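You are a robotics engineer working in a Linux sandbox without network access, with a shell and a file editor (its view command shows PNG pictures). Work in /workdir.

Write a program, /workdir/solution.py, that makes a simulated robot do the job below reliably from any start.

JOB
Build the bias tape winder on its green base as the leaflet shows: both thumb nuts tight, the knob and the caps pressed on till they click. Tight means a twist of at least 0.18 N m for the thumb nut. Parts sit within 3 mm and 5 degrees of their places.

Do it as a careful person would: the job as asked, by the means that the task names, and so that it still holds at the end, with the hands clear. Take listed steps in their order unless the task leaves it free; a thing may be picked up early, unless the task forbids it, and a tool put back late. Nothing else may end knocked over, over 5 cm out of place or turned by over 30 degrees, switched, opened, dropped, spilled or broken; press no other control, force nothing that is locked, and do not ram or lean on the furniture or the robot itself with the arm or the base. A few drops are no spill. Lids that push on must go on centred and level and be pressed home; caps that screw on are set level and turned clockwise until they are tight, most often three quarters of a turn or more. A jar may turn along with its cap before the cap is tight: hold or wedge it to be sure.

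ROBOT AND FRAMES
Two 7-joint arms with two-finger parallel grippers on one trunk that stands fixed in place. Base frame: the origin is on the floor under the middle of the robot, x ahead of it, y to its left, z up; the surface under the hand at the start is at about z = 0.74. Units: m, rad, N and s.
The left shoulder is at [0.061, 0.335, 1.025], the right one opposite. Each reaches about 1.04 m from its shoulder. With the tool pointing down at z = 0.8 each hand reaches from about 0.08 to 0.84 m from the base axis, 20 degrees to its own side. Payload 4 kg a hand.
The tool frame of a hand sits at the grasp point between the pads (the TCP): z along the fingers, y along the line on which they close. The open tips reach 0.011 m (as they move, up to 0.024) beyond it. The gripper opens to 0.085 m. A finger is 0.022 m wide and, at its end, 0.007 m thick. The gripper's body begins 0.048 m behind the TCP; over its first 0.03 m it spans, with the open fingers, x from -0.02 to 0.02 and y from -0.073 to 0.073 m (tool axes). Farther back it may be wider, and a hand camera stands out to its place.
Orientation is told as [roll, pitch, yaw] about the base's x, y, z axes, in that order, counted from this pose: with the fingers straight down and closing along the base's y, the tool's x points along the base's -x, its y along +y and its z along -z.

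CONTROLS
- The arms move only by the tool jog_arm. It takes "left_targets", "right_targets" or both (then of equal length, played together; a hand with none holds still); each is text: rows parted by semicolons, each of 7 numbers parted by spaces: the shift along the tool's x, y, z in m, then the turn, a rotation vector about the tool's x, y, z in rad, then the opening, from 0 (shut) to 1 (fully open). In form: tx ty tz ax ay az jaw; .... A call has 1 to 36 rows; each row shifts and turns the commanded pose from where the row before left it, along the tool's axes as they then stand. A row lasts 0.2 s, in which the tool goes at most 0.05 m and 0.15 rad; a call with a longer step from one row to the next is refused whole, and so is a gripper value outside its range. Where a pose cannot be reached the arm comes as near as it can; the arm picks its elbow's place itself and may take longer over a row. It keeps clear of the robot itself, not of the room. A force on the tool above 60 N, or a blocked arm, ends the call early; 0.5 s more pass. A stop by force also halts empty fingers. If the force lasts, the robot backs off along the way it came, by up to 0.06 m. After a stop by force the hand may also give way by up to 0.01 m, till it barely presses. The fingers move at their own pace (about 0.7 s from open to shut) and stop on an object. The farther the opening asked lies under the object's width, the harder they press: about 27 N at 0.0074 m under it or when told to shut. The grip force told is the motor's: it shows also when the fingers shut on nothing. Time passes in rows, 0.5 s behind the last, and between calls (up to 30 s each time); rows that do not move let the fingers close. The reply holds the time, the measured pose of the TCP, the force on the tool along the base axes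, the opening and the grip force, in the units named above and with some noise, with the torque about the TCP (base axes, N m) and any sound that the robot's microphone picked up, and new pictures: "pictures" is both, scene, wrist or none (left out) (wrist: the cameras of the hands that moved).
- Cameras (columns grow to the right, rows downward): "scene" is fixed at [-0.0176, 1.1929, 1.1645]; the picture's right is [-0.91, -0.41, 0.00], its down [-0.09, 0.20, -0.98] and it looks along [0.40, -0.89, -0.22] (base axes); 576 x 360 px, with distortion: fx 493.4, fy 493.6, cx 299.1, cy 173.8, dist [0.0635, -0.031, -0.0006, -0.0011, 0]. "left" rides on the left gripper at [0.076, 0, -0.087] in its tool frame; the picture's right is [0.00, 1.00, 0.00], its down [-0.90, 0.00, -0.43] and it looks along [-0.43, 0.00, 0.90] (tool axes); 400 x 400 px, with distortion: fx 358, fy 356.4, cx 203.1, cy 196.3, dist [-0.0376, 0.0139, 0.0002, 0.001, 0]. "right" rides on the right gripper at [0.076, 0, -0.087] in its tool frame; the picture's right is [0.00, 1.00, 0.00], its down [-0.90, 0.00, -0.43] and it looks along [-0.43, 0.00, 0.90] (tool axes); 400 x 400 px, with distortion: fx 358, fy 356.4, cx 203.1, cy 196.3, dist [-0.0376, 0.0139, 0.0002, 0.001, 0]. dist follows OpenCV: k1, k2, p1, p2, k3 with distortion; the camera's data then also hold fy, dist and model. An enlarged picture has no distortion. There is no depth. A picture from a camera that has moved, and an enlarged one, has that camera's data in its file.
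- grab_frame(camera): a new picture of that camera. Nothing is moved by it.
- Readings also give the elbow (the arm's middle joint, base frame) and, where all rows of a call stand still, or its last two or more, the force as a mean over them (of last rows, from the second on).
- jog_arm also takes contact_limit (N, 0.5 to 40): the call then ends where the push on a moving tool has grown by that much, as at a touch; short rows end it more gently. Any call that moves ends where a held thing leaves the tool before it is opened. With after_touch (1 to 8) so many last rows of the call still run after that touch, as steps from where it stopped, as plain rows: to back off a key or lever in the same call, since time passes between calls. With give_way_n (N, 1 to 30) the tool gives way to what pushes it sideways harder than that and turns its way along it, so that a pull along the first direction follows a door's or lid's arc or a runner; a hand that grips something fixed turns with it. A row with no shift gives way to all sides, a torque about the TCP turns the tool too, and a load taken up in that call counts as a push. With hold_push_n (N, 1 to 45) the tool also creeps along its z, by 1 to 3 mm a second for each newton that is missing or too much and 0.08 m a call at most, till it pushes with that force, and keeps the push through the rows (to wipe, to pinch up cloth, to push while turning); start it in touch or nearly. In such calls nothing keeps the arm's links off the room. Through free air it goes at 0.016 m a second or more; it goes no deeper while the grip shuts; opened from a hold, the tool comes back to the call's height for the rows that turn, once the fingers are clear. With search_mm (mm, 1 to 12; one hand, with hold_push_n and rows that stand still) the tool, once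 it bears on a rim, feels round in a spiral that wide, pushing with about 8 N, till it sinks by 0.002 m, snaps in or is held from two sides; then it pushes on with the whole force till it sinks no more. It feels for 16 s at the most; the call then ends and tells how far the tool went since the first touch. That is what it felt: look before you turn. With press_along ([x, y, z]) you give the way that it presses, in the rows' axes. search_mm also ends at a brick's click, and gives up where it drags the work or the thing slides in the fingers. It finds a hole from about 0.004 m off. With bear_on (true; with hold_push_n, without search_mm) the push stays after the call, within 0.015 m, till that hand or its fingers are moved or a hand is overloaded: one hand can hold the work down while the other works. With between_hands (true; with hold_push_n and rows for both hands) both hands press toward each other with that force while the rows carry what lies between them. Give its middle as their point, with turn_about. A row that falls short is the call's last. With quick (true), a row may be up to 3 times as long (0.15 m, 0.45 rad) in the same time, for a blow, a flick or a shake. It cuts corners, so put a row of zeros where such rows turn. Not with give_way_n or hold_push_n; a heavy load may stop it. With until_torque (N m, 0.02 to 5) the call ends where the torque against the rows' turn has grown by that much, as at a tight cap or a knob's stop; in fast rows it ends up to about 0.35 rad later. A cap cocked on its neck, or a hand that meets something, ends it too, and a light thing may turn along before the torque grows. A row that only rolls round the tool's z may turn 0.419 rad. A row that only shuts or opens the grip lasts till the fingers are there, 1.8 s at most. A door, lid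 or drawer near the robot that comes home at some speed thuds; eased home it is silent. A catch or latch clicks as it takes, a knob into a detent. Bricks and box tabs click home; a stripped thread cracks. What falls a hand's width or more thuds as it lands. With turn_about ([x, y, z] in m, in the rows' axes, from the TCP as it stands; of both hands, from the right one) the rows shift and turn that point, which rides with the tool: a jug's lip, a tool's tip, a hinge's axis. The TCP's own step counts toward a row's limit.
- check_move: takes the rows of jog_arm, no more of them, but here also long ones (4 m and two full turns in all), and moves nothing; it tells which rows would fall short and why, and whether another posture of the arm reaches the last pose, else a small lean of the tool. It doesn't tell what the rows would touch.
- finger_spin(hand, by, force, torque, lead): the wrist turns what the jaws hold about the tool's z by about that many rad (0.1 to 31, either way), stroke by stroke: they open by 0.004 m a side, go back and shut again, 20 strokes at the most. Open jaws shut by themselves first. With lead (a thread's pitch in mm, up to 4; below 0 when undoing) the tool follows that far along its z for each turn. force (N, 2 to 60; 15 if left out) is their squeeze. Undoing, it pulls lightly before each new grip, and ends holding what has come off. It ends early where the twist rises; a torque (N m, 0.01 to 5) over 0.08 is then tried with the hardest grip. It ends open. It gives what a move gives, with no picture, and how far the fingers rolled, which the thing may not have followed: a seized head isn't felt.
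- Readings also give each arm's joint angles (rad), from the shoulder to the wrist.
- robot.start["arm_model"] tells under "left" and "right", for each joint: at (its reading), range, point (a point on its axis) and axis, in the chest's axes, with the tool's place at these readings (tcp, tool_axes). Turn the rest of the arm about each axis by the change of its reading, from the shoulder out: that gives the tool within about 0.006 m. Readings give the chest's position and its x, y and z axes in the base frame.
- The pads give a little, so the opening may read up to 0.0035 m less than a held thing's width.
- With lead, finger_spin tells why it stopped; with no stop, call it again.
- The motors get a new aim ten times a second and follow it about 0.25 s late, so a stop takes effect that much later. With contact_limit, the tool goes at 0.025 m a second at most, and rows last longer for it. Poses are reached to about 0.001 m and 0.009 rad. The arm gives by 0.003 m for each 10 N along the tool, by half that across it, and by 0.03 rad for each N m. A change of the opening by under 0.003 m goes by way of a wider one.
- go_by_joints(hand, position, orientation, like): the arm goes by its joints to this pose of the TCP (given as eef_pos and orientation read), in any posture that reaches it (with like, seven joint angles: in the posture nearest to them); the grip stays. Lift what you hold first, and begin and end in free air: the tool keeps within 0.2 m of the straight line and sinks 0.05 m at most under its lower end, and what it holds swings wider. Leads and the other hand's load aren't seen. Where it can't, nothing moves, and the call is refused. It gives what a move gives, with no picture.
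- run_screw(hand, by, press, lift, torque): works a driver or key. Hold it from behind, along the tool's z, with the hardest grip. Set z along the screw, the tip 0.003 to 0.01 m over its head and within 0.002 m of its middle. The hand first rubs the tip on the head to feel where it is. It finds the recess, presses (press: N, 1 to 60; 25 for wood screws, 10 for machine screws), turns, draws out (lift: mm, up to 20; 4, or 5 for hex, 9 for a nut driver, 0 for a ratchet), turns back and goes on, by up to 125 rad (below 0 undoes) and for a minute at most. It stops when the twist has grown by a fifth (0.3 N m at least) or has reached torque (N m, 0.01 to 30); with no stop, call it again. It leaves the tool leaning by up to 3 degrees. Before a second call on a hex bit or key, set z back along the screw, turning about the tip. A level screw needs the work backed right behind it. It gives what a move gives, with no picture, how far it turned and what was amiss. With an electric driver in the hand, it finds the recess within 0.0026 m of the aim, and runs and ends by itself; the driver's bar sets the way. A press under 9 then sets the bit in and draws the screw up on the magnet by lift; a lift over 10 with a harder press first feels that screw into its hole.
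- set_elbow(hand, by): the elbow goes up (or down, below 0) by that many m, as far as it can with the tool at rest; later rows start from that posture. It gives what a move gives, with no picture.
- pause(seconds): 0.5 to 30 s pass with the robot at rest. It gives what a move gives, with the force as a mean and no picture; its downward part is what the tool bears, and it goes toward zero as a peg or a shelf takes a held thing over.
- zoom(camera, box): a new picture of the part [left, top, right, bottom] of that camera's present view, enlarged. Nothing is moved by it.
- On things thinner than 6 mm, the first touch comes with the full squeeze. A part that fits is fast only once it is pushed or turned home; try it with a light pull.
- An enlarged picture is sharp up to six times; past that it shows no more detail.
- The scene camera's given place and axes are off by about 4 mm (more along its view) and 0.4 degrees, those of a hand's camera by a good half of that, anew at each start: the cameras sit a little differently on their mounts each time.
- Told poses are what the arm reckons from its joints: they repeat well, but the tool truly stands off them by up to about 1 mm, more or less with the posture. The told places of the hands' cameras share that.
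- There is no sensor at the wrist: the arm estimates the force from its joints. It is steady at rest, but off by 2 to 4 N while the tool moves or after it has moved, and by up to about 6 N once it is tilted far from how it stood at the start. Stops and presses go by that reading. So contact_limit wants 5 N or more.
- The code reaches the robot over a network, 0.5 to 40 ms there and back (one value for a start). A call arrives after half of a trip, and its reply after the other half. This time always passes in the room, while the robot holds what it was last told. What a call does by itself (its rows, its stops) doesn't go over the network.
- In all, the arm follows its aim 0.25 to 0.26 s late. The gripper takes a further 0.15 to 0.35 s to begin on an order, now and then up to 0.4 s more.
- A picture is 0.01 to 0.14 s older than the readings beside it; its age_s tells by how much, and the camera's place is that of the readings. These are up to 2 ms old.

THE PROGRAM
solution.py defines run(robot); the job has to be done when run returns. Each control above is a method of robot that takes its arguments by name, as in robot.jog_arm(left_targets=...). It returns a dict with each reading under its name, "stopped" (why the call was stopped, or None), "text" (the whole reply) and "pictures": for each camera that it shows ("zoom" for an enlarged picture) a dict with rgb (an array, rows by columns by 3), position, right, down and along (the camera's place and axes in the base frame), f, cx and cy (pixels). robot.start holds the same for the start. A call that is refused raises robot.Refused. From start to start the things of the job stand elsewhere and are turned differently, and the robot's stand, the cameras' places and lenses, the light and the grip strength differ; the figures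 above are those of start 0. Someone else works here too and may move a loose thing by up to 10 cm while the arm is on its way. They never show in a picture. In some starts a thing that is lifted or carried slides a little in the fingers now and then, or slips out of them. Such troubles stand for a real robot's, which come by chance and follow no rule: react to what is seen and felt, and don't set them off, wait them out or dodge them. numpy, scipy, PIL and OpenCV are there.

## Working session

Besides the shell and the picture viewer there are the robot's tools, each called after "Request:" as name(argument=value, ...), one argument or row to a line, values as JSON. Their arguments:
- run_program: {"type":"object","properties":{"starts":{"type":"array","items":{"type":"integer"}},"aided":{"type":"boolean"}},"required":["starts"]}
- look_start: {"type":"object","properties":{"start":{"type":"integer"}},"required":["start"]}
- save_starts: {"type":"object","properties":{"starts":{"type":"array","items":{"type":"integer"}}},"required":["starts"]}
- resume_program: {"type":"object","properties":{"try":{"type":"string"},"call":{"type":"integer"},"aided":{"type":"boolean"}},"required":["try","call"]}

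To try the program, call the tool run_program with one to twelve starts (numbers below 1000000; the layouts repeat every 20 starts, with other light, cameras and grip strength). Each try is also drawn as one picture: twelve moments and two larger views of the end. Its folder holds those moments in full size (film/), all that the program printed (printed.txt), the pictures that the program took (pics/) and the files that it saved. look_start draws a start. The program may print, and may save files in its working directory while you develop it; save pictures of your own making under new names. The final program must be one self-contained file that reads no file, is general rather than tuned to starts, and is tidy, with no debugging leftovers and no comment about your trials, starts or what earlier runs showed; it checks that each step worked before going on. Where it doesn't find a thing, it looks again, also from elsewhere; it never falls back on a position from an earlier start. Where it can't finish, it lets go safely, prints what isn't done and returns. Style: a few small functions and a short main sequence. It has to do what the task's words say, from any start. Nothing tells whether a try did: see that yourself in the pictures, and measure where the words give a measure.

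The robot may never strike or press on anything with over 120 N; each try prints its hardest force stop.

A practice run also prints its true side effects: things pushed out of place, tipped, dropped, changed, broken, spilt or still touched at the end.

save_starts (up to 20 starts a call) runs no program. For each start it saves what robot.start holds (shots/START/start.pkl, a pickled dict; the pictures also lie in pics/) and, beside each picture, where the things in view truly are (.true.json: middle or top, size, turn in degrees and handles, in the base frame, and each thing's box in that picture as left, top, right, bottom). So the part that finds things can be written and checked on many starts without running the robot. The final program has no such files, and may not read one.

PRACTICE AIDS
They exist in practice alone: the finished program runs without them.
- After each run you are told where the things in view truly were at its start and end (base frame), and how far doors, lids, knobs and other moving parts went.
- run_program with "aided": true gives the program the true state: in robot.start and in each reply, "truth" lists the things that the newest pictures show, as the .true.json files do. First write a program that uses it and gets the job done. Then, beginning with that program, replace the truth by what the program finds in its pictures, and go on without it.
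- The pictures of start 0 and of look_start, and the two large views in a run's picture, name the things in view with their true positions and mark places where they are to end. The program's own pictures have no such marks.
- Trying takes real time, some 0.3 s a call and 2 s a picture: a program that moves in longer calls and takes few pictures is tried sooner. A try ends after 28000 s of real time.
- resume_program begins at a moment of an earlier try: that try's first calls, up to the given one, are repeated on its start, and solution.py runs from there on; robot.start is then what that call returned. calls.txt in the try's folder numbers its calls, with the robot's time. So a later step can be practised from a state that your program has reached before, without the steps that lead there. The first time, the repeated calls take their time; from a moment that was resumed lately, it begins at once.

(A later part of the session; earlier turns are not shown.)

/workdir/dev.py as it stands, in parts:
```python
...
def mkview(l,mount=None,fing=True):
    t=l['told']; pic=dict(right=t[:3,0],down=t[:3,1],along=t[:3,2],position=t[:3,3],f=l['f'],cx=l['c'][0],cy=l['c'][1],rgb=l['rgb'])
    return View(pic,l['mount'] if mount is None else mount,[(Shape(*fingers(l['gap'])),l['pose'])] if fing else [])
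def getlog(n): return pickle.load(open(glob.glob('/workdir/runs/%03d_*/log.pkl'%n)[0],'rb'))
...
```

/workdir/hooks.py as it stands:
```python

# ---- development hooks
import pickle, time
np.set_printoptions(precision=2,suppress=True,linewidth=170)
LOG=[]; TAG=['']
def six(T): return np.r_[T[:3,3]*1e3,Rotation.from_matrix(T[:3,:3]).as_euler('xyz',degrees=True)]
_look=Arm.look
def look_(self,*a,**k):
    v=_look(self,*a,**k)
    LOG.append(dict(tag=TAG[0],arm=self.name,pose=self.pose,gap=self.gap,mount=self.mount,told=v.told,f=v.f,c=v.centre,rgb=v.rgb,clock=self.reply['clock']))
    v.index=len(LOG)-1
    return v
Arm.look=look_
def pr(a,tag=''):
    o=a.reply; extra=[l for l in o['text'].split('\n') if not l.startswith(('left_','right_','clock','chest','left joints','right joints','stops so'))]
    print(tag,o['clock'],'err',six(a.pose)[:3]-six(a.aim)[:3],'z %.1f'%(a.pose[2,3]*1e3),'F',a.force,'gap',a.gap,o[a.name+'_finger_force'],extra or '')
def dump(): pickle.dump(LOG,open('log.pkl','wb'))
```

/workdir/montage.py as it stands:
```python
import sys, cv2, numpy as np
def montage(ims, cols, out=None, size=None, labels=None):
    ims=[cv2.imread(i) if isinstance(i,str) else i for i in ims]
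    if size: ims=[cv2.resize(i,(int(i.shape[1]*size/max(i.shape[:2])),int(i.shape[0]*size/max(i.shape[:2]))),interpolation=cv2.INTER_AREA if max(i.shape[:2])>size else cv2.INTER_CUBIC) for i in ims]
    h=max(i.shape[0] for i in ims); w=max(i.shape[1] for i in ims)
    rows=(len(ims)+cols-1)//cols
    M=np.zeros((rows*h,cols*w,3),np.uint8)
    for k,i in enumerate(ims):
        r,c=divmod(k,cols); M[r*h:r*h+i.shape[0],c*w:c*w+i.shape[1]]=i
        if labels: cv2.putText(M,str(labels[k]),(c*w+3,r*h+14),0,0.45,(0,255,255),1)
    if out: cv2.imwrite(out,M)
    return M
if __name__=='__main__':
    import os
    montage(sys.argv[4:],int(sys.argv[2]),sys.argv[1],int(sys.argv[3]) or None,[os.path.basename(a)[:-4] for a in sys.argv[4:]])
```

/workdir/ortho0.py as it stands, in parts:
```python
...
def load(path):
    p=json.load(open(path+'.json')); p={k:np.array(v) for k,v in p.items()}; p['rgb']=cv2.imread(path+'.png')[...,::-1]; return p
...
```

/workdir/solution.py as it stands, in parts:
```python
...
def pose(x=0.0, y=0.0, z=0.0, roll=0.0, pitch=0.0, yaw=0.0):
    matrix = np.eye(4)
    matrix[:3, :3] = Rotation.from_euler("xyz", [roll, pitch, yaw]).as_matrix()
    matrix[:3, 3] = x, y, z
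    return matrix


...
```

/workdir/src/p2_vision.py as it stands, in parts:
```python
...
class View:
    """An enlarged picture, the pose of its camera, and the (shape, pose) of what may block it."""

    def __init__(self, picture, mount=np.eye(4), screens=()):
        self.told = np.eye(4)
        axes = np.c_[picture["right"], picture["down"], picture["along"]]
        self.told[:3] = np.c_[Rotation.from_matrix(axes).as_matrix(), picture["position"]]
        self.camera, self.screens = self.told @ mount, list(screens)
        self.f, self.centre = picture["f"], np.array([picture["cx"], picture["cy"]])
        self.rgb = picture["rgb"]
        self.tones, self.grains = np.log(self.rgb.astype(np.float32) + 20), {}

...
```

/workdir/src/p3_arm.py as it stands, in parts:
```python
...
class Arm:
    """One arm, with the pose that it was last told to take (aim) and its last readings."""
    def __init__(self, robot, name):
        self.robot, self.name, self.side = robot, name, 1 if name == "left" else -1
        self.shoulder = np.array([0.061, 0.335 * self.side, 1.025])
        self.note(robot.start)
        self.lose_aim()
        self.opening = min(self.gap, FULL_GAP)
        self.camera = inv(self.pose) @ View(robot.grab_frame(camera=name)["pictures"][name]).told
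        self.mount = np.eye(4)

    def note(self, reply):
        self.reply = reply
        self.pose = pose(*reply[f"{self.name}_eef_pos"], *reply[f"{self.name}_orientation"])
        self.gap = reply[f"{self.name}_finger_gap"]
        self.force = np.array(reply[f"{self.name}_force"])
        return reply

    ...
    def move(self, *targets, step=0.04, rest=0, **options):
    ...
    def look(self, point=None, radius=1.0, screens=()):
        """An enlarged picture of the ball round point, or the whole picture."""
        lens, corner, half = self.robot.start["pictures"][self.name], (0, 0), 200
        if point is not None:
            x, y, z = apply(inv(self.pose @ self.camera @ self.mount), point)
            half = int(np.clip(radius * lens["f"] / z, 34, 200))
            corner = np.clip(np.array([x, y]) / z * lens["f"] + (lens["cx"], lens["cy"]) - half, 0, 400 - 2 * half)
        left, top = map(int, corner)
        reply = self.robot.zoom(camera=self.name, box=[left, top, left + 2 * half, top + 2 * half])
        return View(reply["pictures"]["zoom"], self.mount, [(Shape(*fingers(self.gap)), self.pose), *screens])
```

View /workdir/v/a.png

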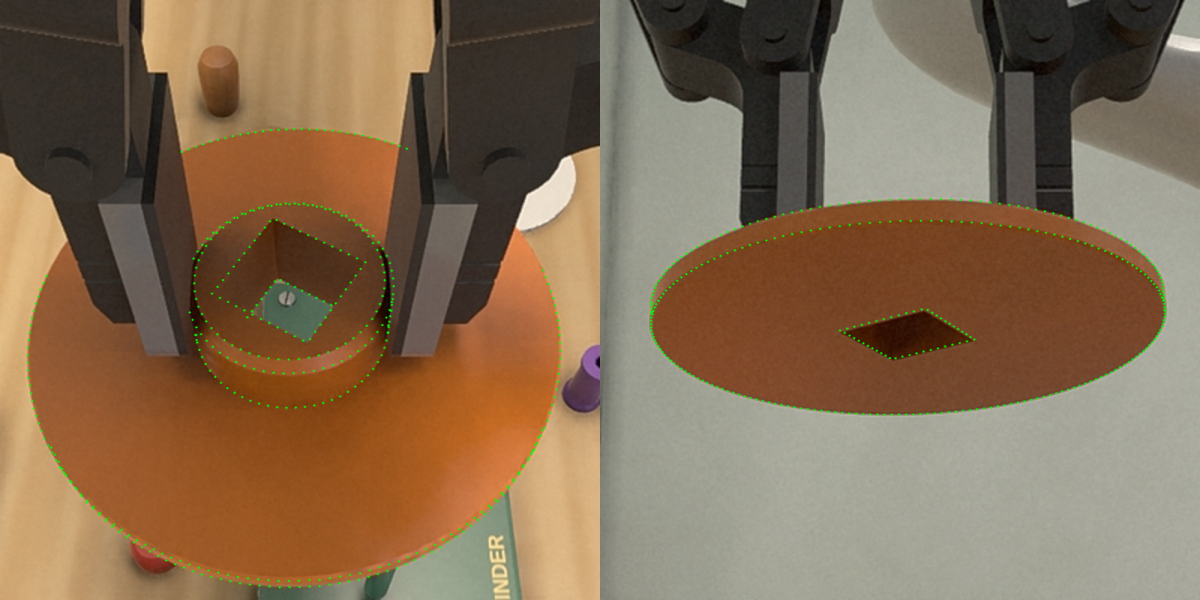

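```bash
cd /workdir; python3 - <<'E'
import pickle,numpy as np
np.set_printoptions(precision=3,suppress=True)
Bs={0:(0.465,-0.035),1:(0.468,-0.037),2:(0.565,0.062),3:(0.512,0.066),4:(0.512,0.066),5:(0.417,-0.085),7:(0.464,0.113),8:(0.565,0.012)}
def tri(obs):
    A=np.zeros((3,3));b=np.zeros(3)
    for s,u,v in obs:
        p=pickle.load(open(f'shots/{s}/start.pkl','rb'))['pictures']['scene']; u%=576; v%=360
        x=np.array([(u-p['cx'])/p['f'],(v-p['cy'])/p['fy']]); x/=1+p['dist'][0]*(x@x)
        d=p['along']+x[0]*p['right']+x[1]*p['down']; d/=np.linalg.norm(d); c=p['position']-np.r_[Bs[s],0]
        if len(obs)==1: return c,d
        M=np.eye(3)-np.outer(d,d); A+=M; b+=M@c
    return np.linalg.solve(A,b)
print('rack near',tri([(1,1015,297),(4,905,441),(3,405,465),(7,972,833)]))
print('rack far',tri([(1,1122,249),(4,811,436),(3,316,454),(7,906,826)]))
for s,bl,br,tl,tr in ((1,(910,170),(1032,262),(963,69),(1113,112)),(3,(165,592),(289,526),(99,464),None),(4,(726,571),(800,510),(636,443),(746,408)),(8,(1348,907),(1451,847),(1289,801),(1413,769)),(5,(1521,556),(1640,619),(1575,452),(1716,471))):
    on=lambda uv,ax,val:(lambda c,d:c+d*(val-c[ax])/d[ax])(*tri([(s,*uv)]))
    a=on(bl,2,.74); b=on(br,2,.74); print(s,a,b,on(tl,1,a[1]))
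E
python3 - <<'E'
s=open('/workdir/src/p2_vision.py').read()
a=s.index('    def __init__(self, picture'); b=s.index('        self.f, self.centre')
s=s[:a]+'''    def __init__(self, picture, told, mount, screens=()):
        self.told, self.camera, self.screens = told, told @ mount, list(screens)
'''+s[b:]
open('/workdir/src/p2_vision.py','w').write(s)
s=open('/workdir/src/p3_arm.py').read()
s=s.replace('''        self.camera = inv(self.pose) @ View(robot.grab_frame(camera=name)["pictures"][name]).told
        self.mount = np.eye(4)
''','''        self.lens = lens = (robot.start["pictures"].get(name) or robot.grab_frame(camera=name)["pictures"][name])
        axes = Rotation.from_matrix(np.c_[lens["right"], lens["down"], lens["along"]])
        self.camera, self.mount = inv(self.pose) @ pose(*lens["position"], *axes.as_euler("xyz")), np.eye(4)
''')
s=s.replace('self.robot.start["pictures"][self.name], (0, 0), 200','self.lens, (0, 0), 200')
s=s.replace('View(reply["pictures"]["zoom"], self.mount, [','View(reply["pictures"]["zoom"], self.pose @ self.camera, self.mount,\n                    [')
open('/workdir/src/p3_arm.py','w').write(s)
s=open('/workdir/dev.py').read()
s=s.replace("return View(pic,l['mount']","return View(pic,t,l['mount']")
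open('/workdir/dev.py','w').write(s)
E
cat src/p*.py hooks.py > solution.py; cat >> solution.py <<'E'
def rough_base(robot):
    pts=[]
    for n in('left','right'):
        p=robot.start['pictures'][n]; r,g,b=cv2.split(cv2.blur(p['rgb'],(5,5)).astype(float))
        v,u=np.nonzero((g>1.12*r)&(g>1.03*b)&(g>35))
        d=p['along']+np.outer((u-p['cx'])/p['f'],p['right'])+np.outer((v-p['cy'])/p['f'],p['down'])
        pts.append(p['position']+d*((0.754-p['position'][2])/d[:,2:]))
    pts=np.concatenate(pts); pts=pts[pts[:,0]<0.66]
    return np.percentile(pts,[1,99],axis=0).mean(0)
def run(robot):
  try:
    L=Arm(robot,'left'); R=Arm(robot,'right'); bx,by,_=rough_base(robot); print(bx,by)
    def park(a): a.move(pose(0.42,by+0.45*a.side,1.03,yaw=a.side*1.6))
    park(R)
    for a in (L,R):
        TAG[0]='survey'
        for dx,dy,yaw in ((0.2,0.17,1),(-0.06,0.17,1),(-0.06,-0.05,1),(0.13,-0.05,1)):
            a.move(pose(bx+dx,by+(dy+0.12)*a.side,0.99,pitch=0.25,yaw=a.side*np.pi/2),rest=1); a.look(); 
            if a.rests==0: pr(a)
        print(a.reply[a.name+'_joint angles'],a.reply['clock']); a.note(robot.set_elbow(hand=a.name,by=0.2)); print(a.reply[a.name+'_joint angles']); pr(a)
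        TAG[0]='calib'
        for dy,yaw in ((0.0,0.0),(0.0,np.pi)):
            a.move(pose(bx,by+dy,0.93,yaw=yaw*a.side),rest=3); a.look()
        if a is L: park(a)
  finally: dump()
E
```

```text
rack near [ 0.018 -0.504  0.871]
rack far [ 0.296 -0.47   0.866]
1 [0.291 0.138 0.74 ] [ 0.261 -0.327  0.74 ] [0.441 0.138 0.989]
3 [0.26 0.26 0.74] [ 0.215 -0.165  0.74 ] [0.396 0.26  1.003]
4 [0.256 0.203 0.74 ] [ 0.228 -0.149  0.74 ] [0.398 0.203 1.004]
8 [0.33  0.163 0.74 ] [ 0.334 -0.3    0.74 ] [0.489 0.163 0.986]
5 [0.263 0.121 0.74 ] [ 0.243 -0.296  0.74 ] [0.419 0.121 1.002]
```

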